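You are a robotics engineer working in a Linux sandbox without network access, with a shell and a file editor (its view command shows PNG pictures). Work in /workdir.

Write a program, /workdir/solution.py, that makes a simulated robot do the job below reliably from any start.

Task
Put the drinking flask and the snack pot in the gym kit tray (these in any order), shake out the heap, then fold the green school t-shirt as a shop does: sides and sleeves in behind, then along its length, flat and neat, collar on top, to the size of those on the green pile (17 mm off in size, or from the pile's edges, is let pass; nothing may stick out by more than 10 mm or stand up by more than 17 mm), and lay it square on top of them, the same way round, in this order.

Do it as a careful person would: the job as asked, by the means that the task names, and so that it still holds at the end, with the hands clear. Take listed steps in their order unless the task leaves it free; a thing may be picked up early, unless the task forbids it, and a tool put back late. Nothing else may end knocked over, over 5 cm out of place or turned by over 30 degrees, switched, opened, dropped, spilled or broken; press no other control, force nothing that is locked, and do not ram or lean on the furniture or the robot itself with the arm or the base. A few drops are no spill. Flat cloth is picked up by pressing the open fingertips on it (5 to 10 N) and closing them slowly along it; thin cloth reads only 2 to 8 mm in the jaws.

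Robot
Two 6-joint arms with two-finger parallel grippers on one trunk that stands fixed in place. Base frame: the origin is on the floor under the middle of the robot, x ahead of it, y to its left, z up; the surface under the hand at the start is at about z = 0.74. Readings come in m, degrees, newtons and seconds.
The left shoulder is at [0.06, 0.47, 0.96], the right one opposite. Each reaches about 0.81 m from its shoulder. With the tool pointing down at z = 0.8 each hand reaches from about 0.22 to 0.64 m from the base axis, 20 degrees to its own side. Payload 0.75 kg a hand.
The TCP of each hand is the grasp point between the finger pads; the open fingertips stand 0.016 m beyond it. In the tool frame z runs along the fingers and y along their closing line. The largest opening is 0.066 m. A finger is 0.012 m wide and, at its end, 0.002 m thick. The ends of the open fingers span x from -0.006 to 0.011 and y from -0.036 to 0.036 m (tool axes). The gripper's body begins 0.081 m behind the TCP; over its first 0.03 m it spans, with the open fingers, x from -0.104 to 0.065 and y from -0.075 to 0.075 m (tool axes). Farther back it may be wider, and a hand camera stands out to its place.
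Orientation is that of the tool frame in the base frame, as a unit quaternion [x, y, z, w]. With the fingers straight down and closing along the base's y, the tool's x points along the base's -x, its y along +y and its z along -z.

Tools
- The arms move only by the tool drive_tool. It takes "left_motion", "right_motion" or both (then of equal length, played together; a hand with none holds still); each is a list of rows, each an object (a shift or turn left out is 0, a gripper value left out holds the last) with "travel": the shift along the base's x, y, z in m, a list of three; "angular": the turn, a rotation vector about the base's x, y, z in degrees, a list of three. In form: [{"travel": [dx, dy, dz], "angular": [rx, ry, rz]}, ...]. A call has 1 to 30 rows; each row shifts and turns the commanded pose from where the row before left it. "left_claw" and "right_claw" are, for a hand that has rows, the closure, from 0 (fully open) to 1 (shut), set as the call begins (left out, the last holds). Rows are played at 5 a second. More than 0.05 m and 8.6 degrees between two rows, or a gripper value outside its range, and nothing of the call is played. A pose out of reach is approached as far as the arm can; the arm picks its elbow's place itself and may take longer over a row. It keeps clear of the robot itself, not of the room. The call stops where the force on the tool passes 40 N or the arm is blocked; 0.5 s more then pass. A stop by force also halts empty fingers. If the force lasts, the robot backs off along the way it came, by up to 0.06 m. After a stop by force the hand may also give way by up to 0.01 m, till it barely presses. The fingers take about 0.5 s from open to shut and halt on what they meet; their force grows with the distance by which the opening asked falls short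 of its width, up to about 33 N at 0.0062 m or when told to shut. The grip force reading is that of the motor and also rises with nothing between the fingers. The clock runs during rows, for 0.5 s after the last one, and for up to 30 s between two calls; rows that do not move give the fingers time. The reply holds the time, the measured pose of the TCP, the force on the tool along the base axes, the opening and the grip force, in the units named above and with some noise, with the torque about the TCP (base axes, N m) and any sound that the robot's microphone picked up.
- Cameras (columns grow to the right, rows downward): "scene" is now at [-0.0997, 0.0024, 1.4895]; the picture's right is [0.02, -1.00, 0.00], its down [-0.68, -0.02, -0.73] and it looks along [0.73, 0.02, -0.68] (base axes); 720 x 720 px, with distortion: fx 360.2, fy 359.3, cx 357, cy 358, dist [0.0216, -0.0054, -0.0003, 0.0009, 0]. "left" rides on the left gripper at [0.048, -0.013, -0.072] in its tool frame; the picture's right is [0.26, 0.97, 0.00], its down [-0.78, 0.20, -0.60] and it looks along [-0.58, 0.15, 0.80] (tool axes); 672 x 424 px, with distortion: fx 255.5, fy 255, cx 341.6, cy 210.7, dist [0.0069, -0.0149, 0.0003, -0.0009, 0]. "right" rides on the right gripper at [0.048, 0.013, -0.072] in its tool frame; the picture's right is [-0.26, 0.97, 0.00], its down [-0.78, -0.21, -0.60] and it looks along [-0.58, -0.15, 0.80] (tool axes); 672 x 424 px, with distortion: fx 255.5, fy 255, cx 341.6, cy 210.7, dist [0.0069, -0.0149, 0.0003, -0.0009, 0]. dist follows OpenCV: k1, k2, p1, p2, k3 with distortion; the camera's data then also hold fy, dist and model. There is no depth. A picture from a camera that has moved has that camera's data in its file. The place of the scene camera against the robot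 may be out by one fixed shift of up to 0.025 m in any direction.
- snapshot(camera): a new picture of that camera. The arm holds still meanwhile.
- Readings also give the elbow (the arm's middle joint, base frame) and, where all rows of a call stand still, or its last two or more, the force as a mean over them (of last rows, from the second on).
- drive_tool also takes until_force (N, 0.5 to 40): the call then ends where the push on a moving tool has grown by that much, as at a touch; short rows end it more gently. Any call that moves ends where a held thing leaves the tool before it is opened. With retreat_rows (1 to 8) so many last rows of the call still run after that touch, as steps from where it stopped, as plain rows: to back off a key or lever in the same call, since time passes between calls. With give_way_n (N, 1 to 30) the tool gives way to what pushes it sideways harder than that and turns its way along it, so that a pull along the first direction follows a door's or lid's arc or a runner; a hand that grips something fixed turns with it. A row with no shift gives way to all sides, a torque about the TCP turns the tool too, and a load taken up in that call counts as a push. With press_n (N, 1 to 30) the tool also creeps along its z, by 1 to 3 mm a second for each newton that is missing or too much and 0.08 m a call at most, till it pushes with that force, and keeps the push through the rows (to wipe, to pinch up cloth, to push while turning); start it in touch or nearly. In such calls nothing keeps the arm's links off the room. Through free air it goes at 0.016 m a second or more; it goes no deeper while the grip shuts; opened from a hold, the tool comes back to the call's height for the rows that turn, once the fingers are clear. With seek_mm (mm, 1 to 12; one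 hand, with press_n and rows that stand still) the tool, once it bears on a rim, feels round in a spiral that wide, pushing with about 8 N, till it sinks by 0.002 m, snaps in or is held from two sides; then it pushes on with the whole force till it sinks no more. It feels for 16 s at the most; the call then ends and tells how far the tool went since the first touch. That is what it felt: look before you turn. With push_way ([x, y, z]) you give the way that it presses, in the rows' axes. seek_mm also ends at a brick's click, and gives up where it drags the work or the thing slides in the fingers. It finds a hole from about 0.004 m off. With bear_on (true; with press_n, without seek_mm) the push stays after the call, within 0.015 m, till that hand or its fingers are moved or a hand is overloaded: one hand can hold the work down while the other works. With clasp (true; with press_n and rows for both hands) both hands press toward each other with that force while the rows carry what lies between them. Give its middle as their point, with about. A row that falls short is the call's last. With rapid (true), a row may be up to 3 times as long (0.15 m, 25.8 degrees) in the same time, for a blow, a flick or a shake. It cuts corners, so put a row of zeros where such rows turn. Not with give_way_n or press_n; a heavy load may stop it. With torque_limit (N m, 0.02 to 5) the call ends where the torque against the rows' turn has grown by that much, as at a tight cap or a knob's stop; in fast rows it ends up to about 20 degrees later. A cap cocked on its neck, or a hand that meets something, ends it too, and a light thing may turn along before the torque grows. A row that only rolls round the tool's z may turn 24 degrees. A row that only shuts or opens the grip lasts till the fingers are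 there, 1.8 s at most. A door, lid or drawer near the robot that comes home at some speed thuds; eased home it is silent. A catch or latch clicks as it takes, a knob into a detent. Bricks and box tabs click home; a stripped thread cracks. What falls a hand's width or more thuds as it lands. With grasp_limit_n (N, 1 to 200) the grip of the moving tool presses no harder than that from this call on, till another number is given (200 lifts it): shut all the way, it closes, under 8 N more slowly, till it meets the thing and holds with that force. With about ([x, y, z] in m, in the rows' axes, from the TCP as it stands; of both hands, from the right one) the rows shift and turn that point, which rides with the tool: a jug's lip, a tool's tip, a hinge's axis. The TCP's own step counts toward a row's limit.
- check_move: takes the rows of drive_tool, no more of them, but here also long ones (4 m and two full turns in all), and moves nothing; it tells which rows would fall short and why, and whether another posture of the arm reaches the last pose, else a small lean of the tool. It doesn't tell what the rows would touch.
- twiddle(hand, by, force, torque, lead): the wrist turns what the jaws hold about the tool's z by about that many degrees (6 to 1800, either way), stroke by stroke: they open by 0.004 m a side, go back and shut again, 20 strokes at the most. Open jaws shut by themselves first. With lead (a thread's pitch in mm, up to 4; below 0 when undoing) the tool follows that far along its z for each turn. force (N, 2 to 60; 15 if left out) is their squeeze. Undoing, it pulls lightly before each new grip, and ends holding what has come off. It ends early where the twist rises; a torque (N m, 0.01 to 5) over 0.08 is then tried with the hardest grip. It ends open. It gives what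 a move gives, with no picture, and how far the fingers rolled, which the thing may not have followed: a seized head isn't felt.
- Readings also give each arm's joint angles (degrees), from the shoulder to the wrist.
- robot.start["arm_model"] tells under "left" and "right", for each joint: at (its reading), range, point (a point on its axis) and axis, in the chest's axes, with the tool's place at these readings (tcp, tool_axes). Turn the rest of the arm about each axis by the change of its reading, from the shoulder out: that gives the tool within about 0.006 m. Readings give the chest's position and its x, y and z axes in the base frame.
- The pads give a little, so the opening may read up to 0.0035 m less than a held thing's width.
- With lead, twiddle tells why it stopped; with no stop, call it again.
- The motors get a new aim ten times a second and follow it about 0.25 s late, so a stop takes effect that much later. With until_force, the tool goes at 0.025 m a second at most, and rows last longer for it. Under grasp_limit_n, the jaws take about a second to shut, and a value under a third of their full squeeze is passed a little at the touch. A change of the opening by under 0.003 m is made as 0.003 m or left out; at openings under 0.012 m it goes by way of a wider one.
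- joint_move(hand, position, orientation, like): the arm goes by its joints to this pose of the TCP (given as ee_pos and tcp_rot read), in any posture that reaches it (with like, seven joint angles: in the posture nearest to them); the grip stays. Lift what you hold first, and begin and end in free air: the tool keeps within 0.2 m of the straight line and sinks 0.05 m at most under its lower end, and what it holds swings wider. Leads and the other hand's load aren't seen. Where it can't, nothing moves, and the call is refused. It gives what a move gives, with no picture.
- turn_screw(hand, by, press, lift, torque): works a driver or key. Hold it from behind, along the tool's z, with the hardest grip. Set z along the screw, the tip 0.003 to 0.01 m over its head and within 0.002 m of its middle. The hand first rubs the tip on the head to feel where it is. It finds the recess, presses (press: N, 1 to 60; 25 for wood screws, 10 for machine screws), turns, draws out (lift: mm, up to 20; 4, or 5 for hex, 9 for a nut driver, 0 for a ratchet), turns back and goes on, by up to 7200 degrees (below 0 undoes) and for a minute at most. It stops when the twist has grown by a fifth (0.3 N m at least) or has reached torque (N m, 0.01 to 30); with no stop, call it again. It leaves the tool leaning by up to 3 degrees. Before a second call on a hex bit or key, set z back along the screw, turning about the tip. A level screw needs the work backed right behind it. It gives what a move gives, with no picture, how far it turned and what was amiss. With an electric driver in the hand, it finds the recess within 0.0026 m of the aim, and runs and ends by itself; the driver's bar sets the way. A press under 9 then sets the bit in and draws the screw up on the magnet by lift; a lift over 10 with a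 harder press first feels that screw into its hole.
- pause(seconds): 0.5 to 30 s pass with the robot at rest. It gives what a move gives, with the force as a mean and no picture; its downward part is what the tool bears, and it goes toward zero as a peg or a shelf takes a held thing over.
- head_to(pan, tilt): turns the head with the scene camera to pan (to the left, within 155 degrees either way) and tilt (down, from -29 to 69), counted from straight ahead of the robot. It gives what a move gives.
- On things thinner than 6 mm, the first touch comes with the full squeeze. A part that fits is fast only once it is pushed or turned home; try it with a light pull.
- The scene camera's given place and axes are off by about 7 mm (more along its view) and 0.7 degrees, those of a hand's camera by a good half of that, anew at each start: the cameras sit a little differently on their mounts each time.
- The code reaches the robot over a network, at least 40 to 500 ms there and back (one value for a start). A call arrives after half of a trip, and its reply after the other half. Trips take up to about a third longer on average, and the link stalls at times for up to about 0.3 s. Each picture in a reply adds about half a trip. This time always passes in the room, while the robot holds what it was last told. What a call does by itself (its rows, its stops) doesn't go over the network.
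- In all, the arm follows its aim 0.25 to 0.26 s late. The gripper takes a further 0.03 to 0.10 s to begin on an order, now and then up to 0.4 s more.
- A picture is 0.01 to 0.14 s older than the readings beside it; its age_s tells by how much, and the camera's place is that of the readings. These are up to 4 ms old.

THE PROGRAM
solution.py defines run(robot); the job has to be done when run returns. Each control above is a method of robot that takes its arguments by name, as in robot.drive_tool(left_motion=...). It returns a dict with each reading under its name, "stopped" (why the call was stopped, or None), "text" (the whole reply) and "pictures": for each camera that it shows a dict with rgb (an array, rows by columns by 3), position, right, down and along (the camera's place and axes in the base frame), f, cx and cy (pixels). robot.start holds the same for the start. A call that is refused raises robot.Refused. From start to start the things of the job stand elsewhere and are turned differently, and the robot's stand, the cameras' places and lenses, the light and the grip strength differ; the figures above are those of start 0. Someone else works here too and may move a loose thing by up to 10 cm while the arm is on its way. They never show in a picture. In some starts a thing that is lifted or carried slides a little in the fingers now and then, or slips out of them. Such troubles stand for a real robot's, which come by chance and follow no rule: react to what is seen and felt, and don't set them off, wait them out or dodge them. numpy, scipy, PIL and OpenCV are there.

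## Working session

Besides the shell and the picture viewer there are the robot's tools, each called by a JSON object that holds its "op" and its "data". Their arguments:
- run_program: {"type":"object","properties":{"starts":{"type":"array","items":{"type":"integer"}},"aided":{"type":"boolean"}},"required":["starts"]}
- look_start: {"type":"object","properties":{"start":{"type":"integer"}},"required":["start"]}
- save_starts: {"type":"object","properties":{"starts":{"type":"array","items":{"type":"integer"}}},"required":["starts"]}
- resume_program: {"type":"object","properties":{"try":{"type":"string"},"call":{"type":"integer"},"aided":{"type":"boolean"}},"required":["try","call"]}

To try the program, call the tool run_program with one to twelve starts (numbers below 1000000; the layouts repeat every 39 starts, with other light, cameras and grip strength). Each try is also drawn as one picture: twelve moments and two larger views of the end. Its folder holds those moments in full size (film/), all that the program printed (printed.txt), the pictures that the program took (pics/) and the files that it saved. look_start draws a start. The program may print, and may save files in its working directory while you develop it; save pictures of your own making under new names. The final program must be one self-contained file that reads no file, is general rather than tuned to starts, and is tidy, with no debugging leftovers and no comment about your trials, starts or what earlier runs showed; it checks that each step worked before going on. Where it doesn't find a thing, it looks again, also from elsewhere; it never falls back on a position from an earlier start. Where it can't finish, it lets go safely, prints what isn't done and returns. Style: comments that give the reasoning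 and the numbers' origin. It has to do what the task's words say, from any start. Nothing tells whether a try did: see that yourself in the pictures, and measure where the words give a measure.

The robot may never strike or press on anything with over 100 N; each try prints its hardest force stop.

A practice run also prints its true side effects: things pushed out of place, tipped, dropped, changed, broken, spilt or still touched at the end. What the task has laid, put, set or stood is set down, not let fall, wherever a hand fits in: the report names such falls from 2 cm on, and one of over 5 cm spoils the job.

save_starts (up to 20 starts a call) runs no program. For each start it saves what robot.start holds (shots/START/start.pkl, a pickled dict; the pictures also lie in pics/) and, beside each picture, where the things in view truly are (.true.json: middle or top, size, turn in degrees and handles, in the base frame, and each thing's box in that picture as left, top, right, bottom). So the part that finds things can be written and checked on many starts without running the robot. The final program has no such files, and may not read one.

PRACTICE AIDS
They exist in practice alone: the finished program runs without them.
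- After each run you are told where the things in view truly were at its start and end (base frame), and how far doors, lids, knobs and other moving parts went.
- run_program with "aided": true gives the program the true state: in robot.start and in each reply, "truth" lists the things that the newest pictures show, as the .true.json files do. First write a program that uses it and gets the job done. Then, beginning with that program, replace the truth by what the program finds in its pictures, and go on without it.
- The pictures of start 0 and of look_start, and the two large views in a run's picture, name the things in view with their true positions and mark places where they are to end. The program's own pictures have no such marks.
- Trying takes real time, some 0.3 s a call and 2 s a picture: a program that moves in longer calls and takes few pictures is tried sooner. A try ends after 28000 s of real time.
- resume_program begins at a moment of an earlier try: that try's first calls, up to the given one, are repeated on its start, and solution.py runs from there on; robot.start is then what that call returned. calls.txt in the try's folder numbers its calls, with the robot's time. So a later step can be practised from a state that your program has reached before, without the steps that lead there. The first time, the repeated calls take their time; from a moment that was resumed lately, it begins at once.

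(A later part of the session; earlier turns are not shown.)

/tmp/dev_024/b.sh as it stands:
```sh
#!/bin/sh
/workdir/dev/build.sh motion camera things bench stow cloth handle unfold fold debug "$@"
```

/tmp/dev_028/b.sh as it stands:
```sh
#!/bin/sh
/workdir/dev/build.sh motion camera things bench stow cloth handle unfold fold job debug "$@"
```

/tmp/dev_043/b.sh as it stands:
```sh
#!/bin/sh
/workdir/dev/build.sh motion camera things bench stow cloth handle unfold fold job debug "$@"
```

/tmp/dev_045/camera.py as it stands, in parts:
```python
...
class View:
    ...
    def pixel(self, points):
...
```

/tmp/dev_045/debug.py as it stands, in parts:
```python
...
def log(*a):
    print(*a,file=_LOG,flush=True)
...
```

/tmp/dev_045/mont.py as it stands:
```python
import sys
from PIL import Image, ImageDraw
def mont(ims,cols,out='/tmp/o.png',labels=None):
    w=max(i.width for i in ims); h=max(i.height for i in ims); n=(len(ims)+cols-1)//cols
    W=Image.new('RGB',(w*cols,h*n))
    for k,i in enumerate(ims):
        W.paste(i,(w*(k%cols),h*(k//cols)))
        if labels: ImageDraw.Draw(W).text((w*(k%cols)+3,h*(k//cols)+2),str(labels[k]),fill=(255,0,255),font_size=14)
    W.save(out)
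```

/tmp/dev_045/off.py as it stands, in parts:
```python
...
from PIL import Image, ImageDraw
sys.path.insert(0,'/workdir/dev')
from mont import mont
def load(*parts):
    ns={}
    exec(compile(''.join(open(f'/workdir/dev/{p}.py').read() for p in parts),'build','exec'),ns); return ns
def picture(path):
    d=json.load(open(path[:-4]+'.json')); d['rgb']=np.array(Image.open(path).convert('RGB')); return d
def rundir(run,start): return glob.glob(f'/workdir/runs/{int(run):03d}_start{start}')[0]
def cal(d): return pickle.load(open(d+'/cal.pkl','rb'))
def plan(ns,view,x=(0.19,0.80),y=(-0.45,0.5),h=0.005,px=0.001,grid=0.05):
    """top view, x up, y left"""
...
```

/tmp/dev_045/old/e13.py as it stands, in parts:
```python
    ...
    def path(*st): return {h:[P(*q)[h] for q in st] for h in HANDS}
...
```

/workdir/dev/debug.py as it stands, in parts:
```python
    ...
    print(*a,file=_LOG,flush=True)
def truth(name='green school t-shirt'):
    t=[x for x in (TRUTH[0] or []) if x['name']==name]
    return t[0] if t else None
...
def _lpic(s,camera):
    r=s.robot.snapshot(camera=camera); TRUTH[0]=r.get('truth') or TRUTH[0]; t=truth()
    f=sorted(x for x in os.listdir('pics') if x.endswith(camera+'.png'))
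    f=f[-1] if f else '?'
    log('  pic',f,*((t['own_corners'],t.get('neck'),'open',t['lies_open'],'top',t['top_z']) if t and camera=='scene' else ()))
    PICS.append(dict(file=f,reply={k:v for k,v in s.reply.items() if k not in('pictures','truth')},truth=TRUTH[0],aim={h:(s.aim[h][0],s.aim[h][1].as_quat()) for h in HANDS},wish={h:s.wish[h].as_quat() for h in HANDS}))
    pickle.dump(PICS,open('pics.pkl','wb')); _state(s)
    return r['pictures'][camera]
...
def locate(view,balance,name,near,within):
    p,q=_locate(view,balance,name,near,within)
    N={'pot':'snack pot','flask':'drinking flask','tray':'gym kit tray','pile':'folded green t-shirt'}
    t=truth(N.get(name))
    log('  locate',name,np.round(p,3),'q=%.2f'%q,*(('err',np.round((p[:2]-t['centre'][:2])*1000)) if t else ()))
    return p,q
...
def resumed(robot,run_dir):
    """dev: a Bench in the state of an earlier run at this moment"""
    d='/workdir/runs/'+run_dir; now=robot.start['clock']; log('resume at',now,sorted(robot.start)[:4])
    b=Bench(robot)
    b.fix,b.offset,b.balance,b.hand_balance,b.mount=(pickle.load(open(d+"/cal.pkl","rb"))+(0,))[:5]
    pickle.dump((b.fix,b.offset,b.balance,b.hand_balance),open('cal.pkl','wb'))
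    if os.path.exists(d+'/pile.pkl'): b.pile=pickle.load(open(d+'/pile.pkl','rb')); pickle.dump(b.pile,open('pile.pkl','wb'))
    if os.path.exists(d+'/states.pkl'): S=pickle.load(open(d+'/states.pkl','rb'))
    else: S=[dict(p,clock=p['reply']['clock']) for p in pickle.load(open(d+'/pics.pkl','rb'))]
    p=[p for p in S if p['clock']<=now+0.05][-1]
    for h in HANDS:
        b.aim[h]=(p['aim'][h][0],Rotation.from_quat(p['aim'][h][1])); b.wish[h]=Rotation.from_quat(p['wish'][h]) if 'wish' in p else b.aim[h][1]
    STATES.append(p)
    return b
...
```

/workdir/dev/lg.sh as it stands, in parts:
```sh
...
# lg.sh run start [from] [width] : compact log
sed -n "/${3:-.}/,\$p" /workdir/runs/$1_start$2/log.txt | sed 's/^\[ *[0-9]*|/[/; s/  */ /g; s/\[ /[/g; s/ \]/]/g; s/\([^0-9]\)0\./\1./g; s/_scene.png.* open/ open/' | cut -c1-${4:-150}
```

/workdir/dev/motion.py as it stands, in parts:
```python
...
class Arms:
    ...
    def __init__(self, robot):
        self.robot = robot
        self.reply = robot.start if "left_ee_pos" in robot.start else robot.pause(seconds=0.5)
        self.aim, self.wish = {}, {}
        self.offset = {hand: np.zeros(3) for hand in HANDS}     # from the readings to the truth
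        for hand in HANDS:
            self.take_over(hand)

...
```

View /tmp/p.png

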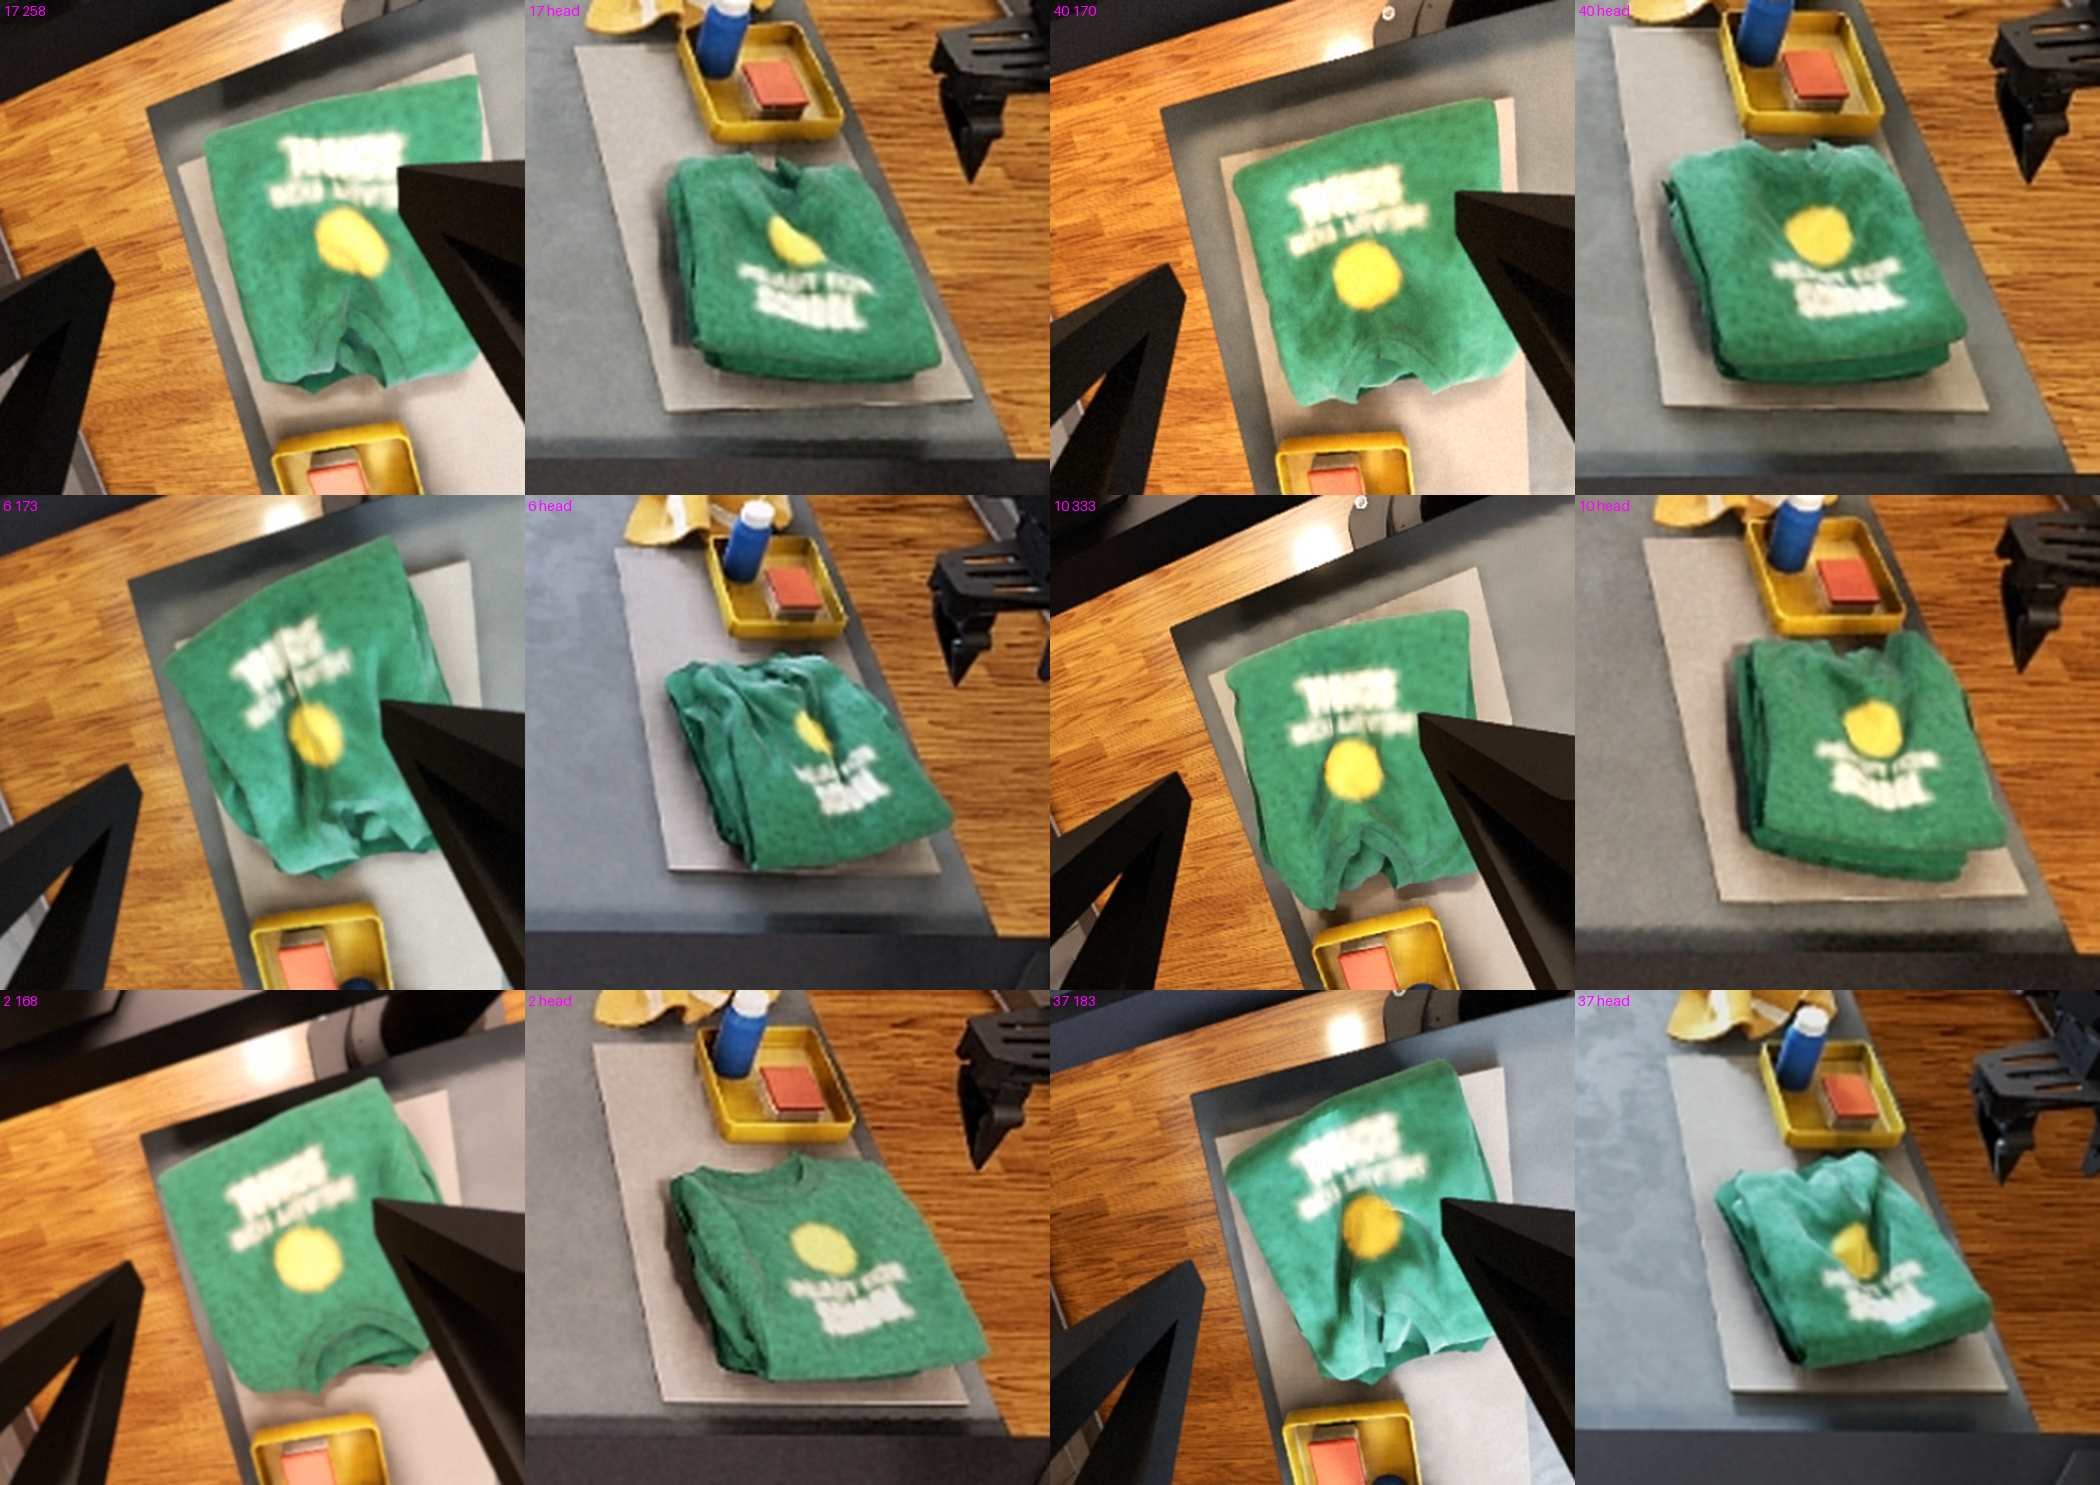

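View /workdir/runs/046_start40/film.png

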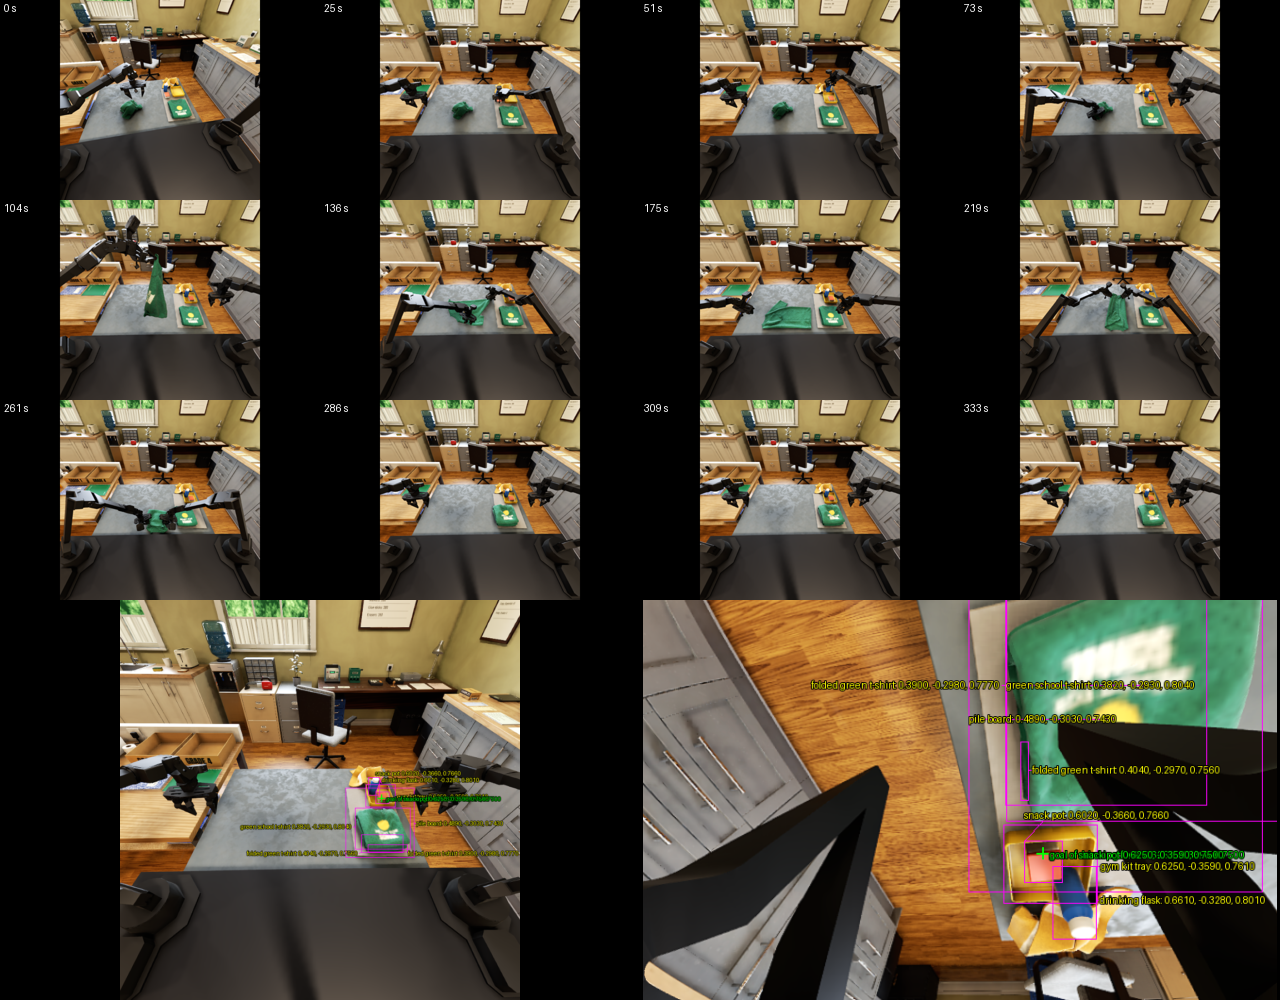

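```bash
cd /workdir; cat > /tmp/t/eg.py <<'E'
"""eg.py RUN s1,s2..: end game stages: packet, gripped, hanging, at release, laid"""
import sys,re; sys.path.insert(0,'/workdir/dev')
from off import *
ns=load('motion','camera')
ims=[];T=[]
for s in sys.argv[2].split(','):
    d=rundir(sys.argv[1],s); fix=cal(d)[0]; P=pickle.load(open(d+'/pics.pkl','rb'))
    L=open(d+'/log.txt').read(); k=L.rindex('\nPACKET'); n0=re.findall(r'pic (\d+)_scene',L[:k])[-1]
    ns_=[n0]+re.findall(r'pic (\d+)_scene',L[k:])[:4]
    for i,n in enumerate(ns_):
        p=[p for p in P if p['file']==n+'_scene.png'][0]
        v=ns['View'](picture(f"{d}/pics/{p['file']}"),fix)
        t=[t for t in p['truth'] or [] if t['name']=='green school t-shirt']
        if i==2:
            c=v.pixel((np.array(p['reply']['left_ee_pos'])+p['reply']['right_ee_pos'])/2); im=Image.fromarray(v.rgb).crop((int(c[0]-70),int(c[1]-60),int(c[0]+70),int(c[1]+80))).resize((375,375),Image.LANCZOS)
        else:
            x,y,h=((0.19,0.49),(-0.15,0.15),0.015) if i<2 else ((0.22,0.52),(-0.40,-0.10),0.07)
            im,dr,to=plan(ns,v,x=x,y=y,px=0.0008,h=h)
            for t_ in t:
                for k,c in enumerate(t_['own_corners']+[t_['neck']]):
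                    u,w=to(c); dr.ellipse((u-2,w-2,u+2,w+2),outline=(255,255,255)); dr.text((u+4,w),'HHSSN'[k]+'%d'%round((c[2]-.74)*1000),fill=(255,255,255))
            if i==4:
                for q in p['truth'] or []:
                    if q['name']=='folded green t-shirt' and q['centre'][2]>0.77:
                        a=np.radians(q['yaw']+90); R=np.array([[np.cos(a),np.sin(a)],[-np.sin(a),np.cos(a)]])
                        dr.polygon([to(c) for c in np.array([(1,1),(1,-1),(-1,-1),(-1,1)])*(0.1145,0.0945)@R+q['centre'][:2]],outline=(255,0,255))
        ims.append(im); T.append(f"{s} {n} "+(str(t[0]['top_z']) if t else ''))
mont(ims,5,'/tmp/p.png',T)
E
python3 /tmp/t/eg.py 46 17,40,6; cp /tmp/p.png /tmp/o.png;  python3 /tmp/t/eg.py 46 10,2,37
```

```text
(no output)
```

View /tmp/o.png

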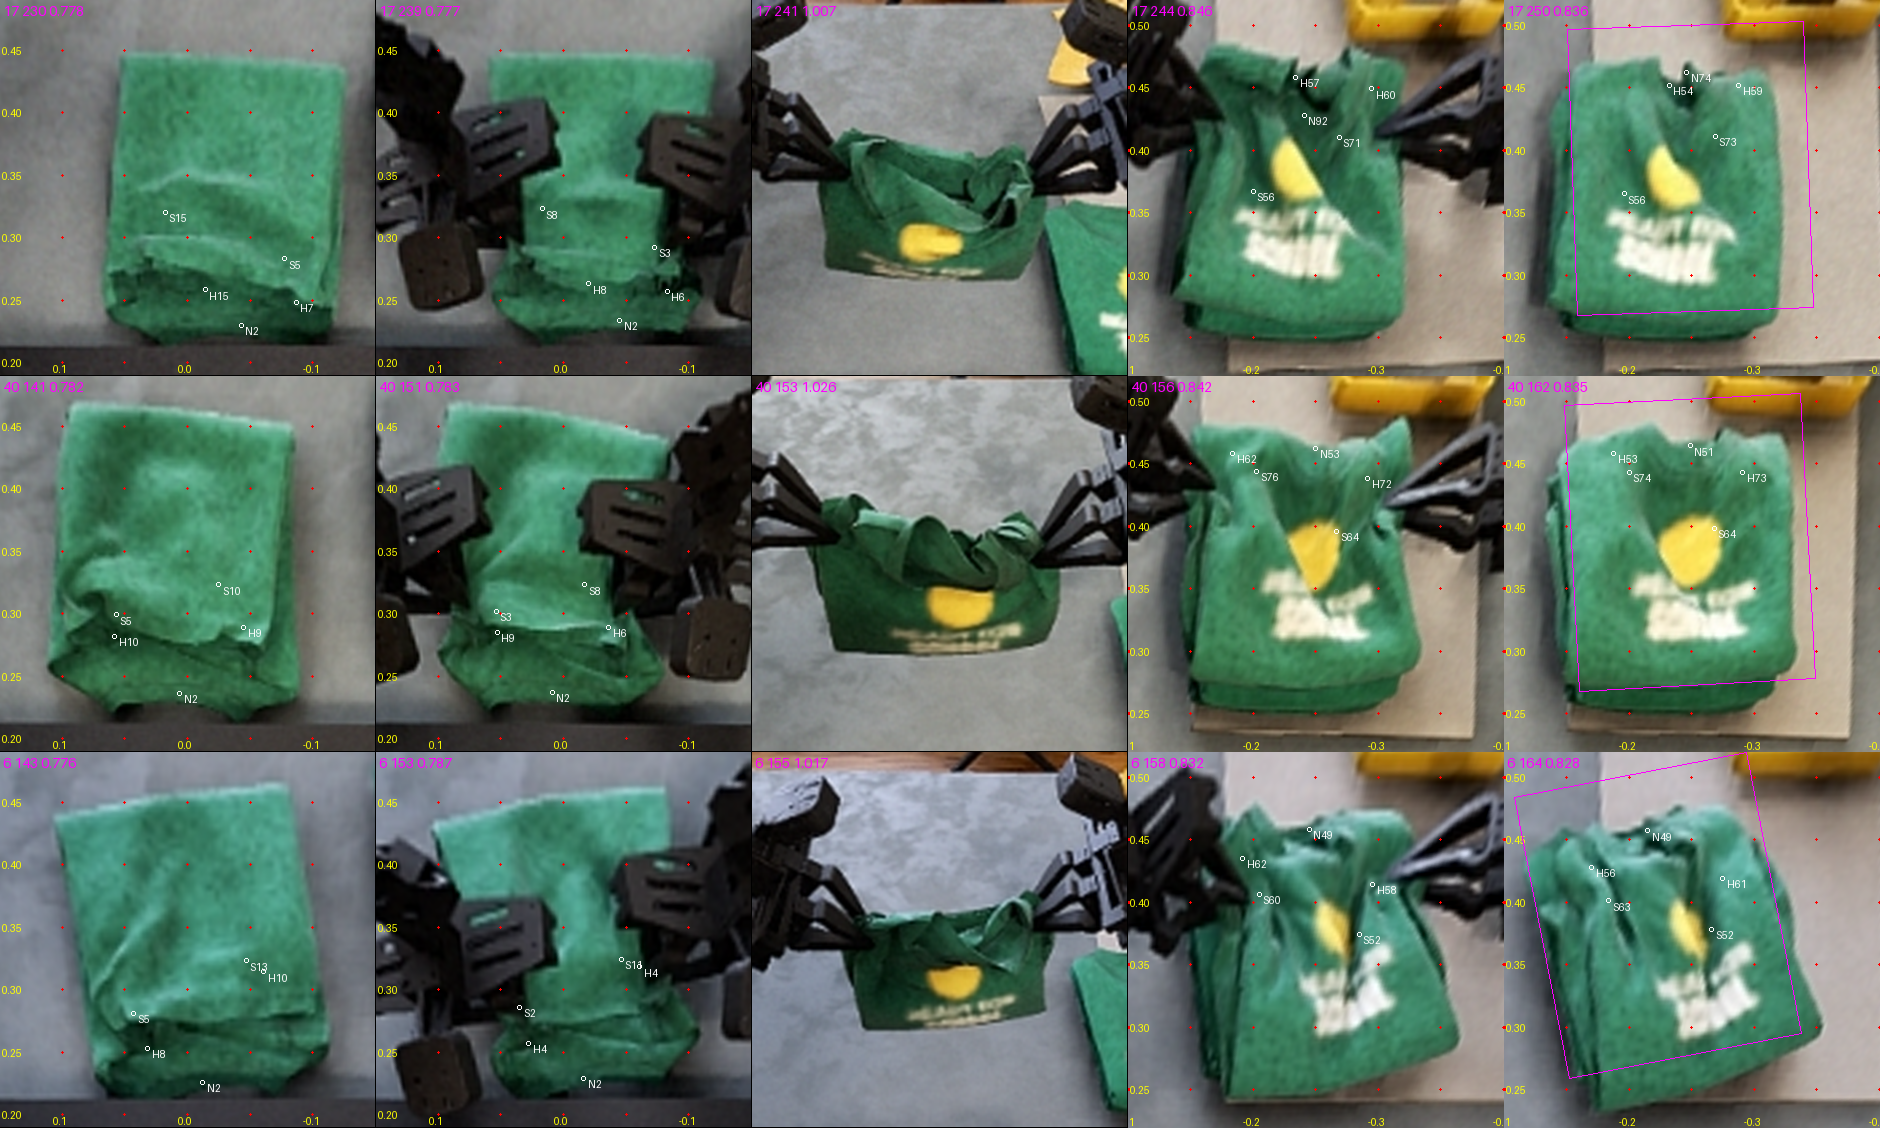

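View /tmp/p.png

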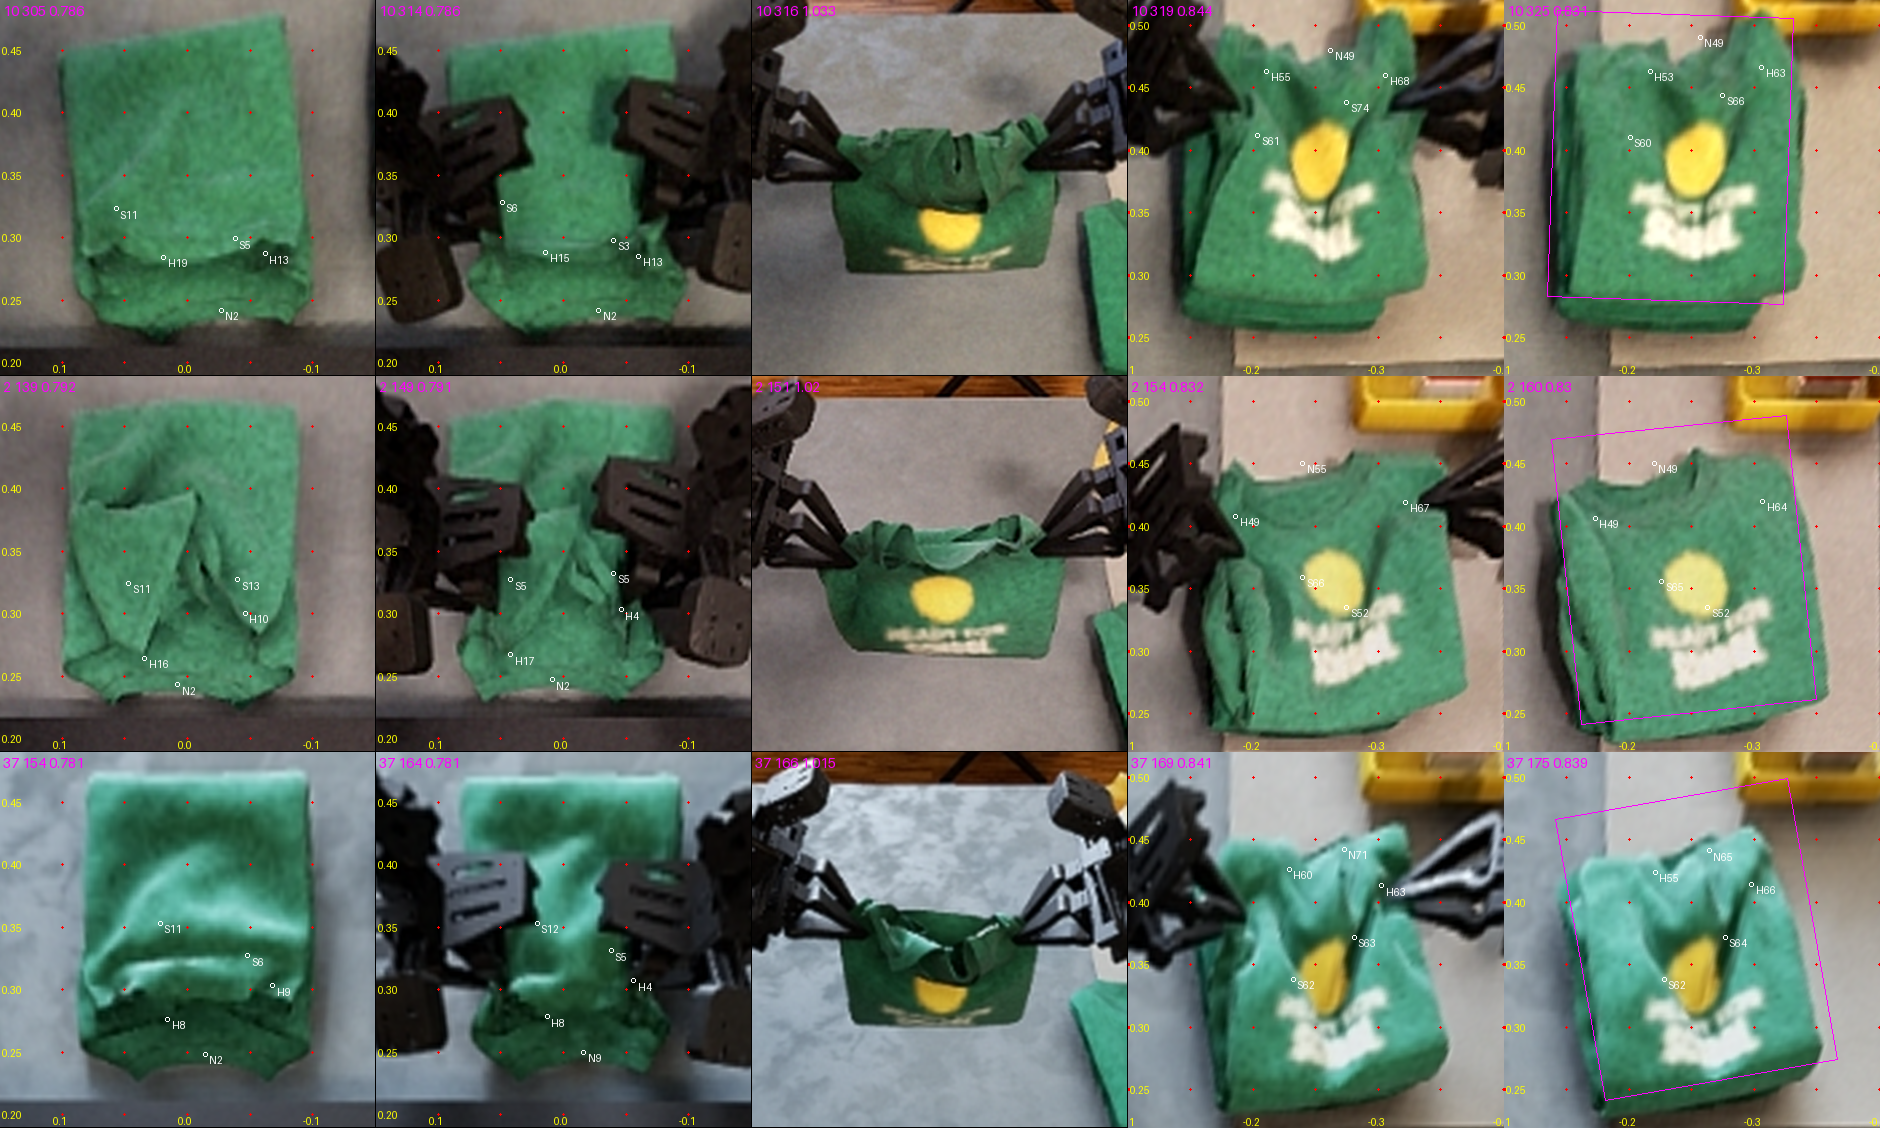

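```bash
cd /workdir/runs; for r in 015_start43 016_start43 017_start43 018_start43 019_start43 020_start43 021_start43 022_start43 023_start43 028_start46 029_start46 030_start46 031_start46 032_start46 033_start46 034_start46 035_start46 036_start46 037_start46 038_start46 039_start46 040_start46 041_start46 042_start46 043_start46; do echo "=== $r $(head -c 200 $r/printed.txt | head -2 | tr '\n' ' ')"; python3 - $r <<'E'
import ast,sys
t=ast.parse(open(sys.argv[1]+'/solution.py').read())
import pickle,os
seen=pickle.load(open('/tmp/t/seen.pkl','rb')) if os.path.exists('/tmp/t/seen.pkl') and not sys.argv[1].startswith('015') else set()
for n in t.body:
    if isinstance(n,ast.FunctionDef) and n.lineno>300:
        d=(n.name,(ast.get_docstring(n) or '').replace('\n',' '))
        if d not in seen and not sys.argv[1].startswith(('015','028')): print('  ',d[0],':',d[1][:260])
        seen.add(d)
pickle.dump(seen,open('/tmp/t/seen.pkl','wb'))
E
done; ls /workdir/dev/old
```

```text
=== 015_start43 ERR Trouble('not flat') 
=== 016_start43 ERR Trouble('lost') 
   beside : How far the points lie to the right of this line.
   on_shirt : Where points of the flat shirt lie; its pose is the middle of the hem and the collar's bearing.
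   must : grips: hand: (edge point, inward unit, yaw)
   plain : 
   to_diagonal : 
   by_top_edge : 
   arc : 
   fold_sleeves : 
   fold_hem_sides : 
=== 017_start43 
=== 018_start43 
   holding_at : 
   lay_by_line : 
   flat_pose : 
   line_grips : 
   second_side : 
=== 019_start43 
   axes : 
=== 020_start43 
   nudge : 
=== 021_start43 ERR Trouble('no smooth way for the wrist') 
   line_paths : 
   wipe_off : 
   tuck : 
   fold : 
=== 022_start43 
   press_shut : poses: hand: (xy, turn)
   cross_fold : 
=== 023_start43 
   turn_strip : 
   fold_over : yaw: from the collar to the hem
   drag_on : 
=== 028_start46 done 
=== 029_start46 done 
   pile_truth : 
=== 030_start46 ERR Trouble('a move was stopped: stopped in row 15 (left hand): the held thing left the tool; the comman 
   hem_grips : The outer finger starts on the table beyond the corner, or it would gather only the flap.
=== 031_start46 ERR Trouble('a move was stopped: out of reach') 
=== 032_start46 
=== 033_start46 
=== 034_start46 
   lay_on_pile : 
=== 035_start46 
   end_grips : The outer finger starts on the table beyond the corner, or it would gather only the flap.
   side_turn : The tool's turn for a hand that points `towards` the cloth from its side. `roll` runs from 180 to 0 degrees as the cloth is turned over.
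   lay_on_pile : Lifted by the corners of its crease, the packet hangs flat. Its collar is set down beyond the pile's far edge and the crease drawn to the near one, which turns it face up and smooths it.
=== 036_start46 ERR Trouble('no smooth way for the wrist') 
   push_pile : The right hand's open fingertips push the pile so far to the left. Two points, low down, keep it square.
   draw_pile_near : The left arm is too short for the pile's far end, so the pile comes up to 9 cm to meet it. Returns how far it has come.
=== 037_start46 
=== 038_start46 
   press_on : Presses the open fingertips on the cloth. poses: {hand: (xy, turn)}.
   shut : Returns the hands that then hold cloth.
   push_pile : The right hand's open fingertips push the pile so far to the left. Two points keep it square. They have to pass over the board and under the upper shirt, so they feel for the ground first.
=== 039_start46 
=== 040_start46 
=== 041_start46 
=== 042_start46 ERR Trouble('the fingers get no hold of the folded shirt') 
=== 043_start46 
bench.py
cloth.py
e10.py
e11.py
e12.py
e13.py
e14.py
e15.py
e16.py
e17.py
e2.py
e3.py
e4.py
e5.py
e6.py
e7.py
e8.py
e9.py
handle.py
stow.py
```

```bash
cd /workdir; ls dev; wc -l dev/*.py solution.py; cat dev/b.sh; ls runs | tail -30
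```

```text
b.sh
bench.py
build.sh
cam.py
camera.py
cloth.py
debug.py
e1.py
fake.py
fold.py
handle.py
job.py
lg.sh
lib0.py
m1.py
mont.py
motion.py
off.py
old
pile.py
sheet.py
stow.py
t_cal.py
t_col.py
t_th.py
things.py
unfold.py
   127 dev/bench.py
    23 dev/cam.py
   107 dev/camera.py
   183 dev/cloth.py
    83 dev/debug.py
    10 dev/e1.py
    24 dev/fake.py
   164 dev/fold.py
   152 dev/handle.py
    78 dev/job.py
   141 dev/lib0.py
     2 dev/m1.py
     9 dev/mont.py
   203 dev/motion.py
    27 dev/off.py
   147 dev/pile.py
    11 dev/sheet.py
   117 dev/stow.py
    25 dev/t_cal.py
    29 dev/t_col.py
    22 dev/t_th.py
   105 dev/things.py
   115 dev/unfold.py
  1583 solution.py
  3487 total
#!/bin/sh
/workdir/dev/build.sh motion camera things bench stow cloth handle unfold fold pile job debug "$@"
029_start46
030_start46
031_start46
032_start46
033_start46
034_start46
035_start46
036_start46
037_start46
038_start46
039_start46
040_start46
041_start46
042_start46
043_start46
044_start17
044_start43
045_start12
045_start17
045_start40
045_start42
045_start58
046_start10
046_start17
046_start2
046_start37
046_start40
046_start42
046_start58
046_start6
```

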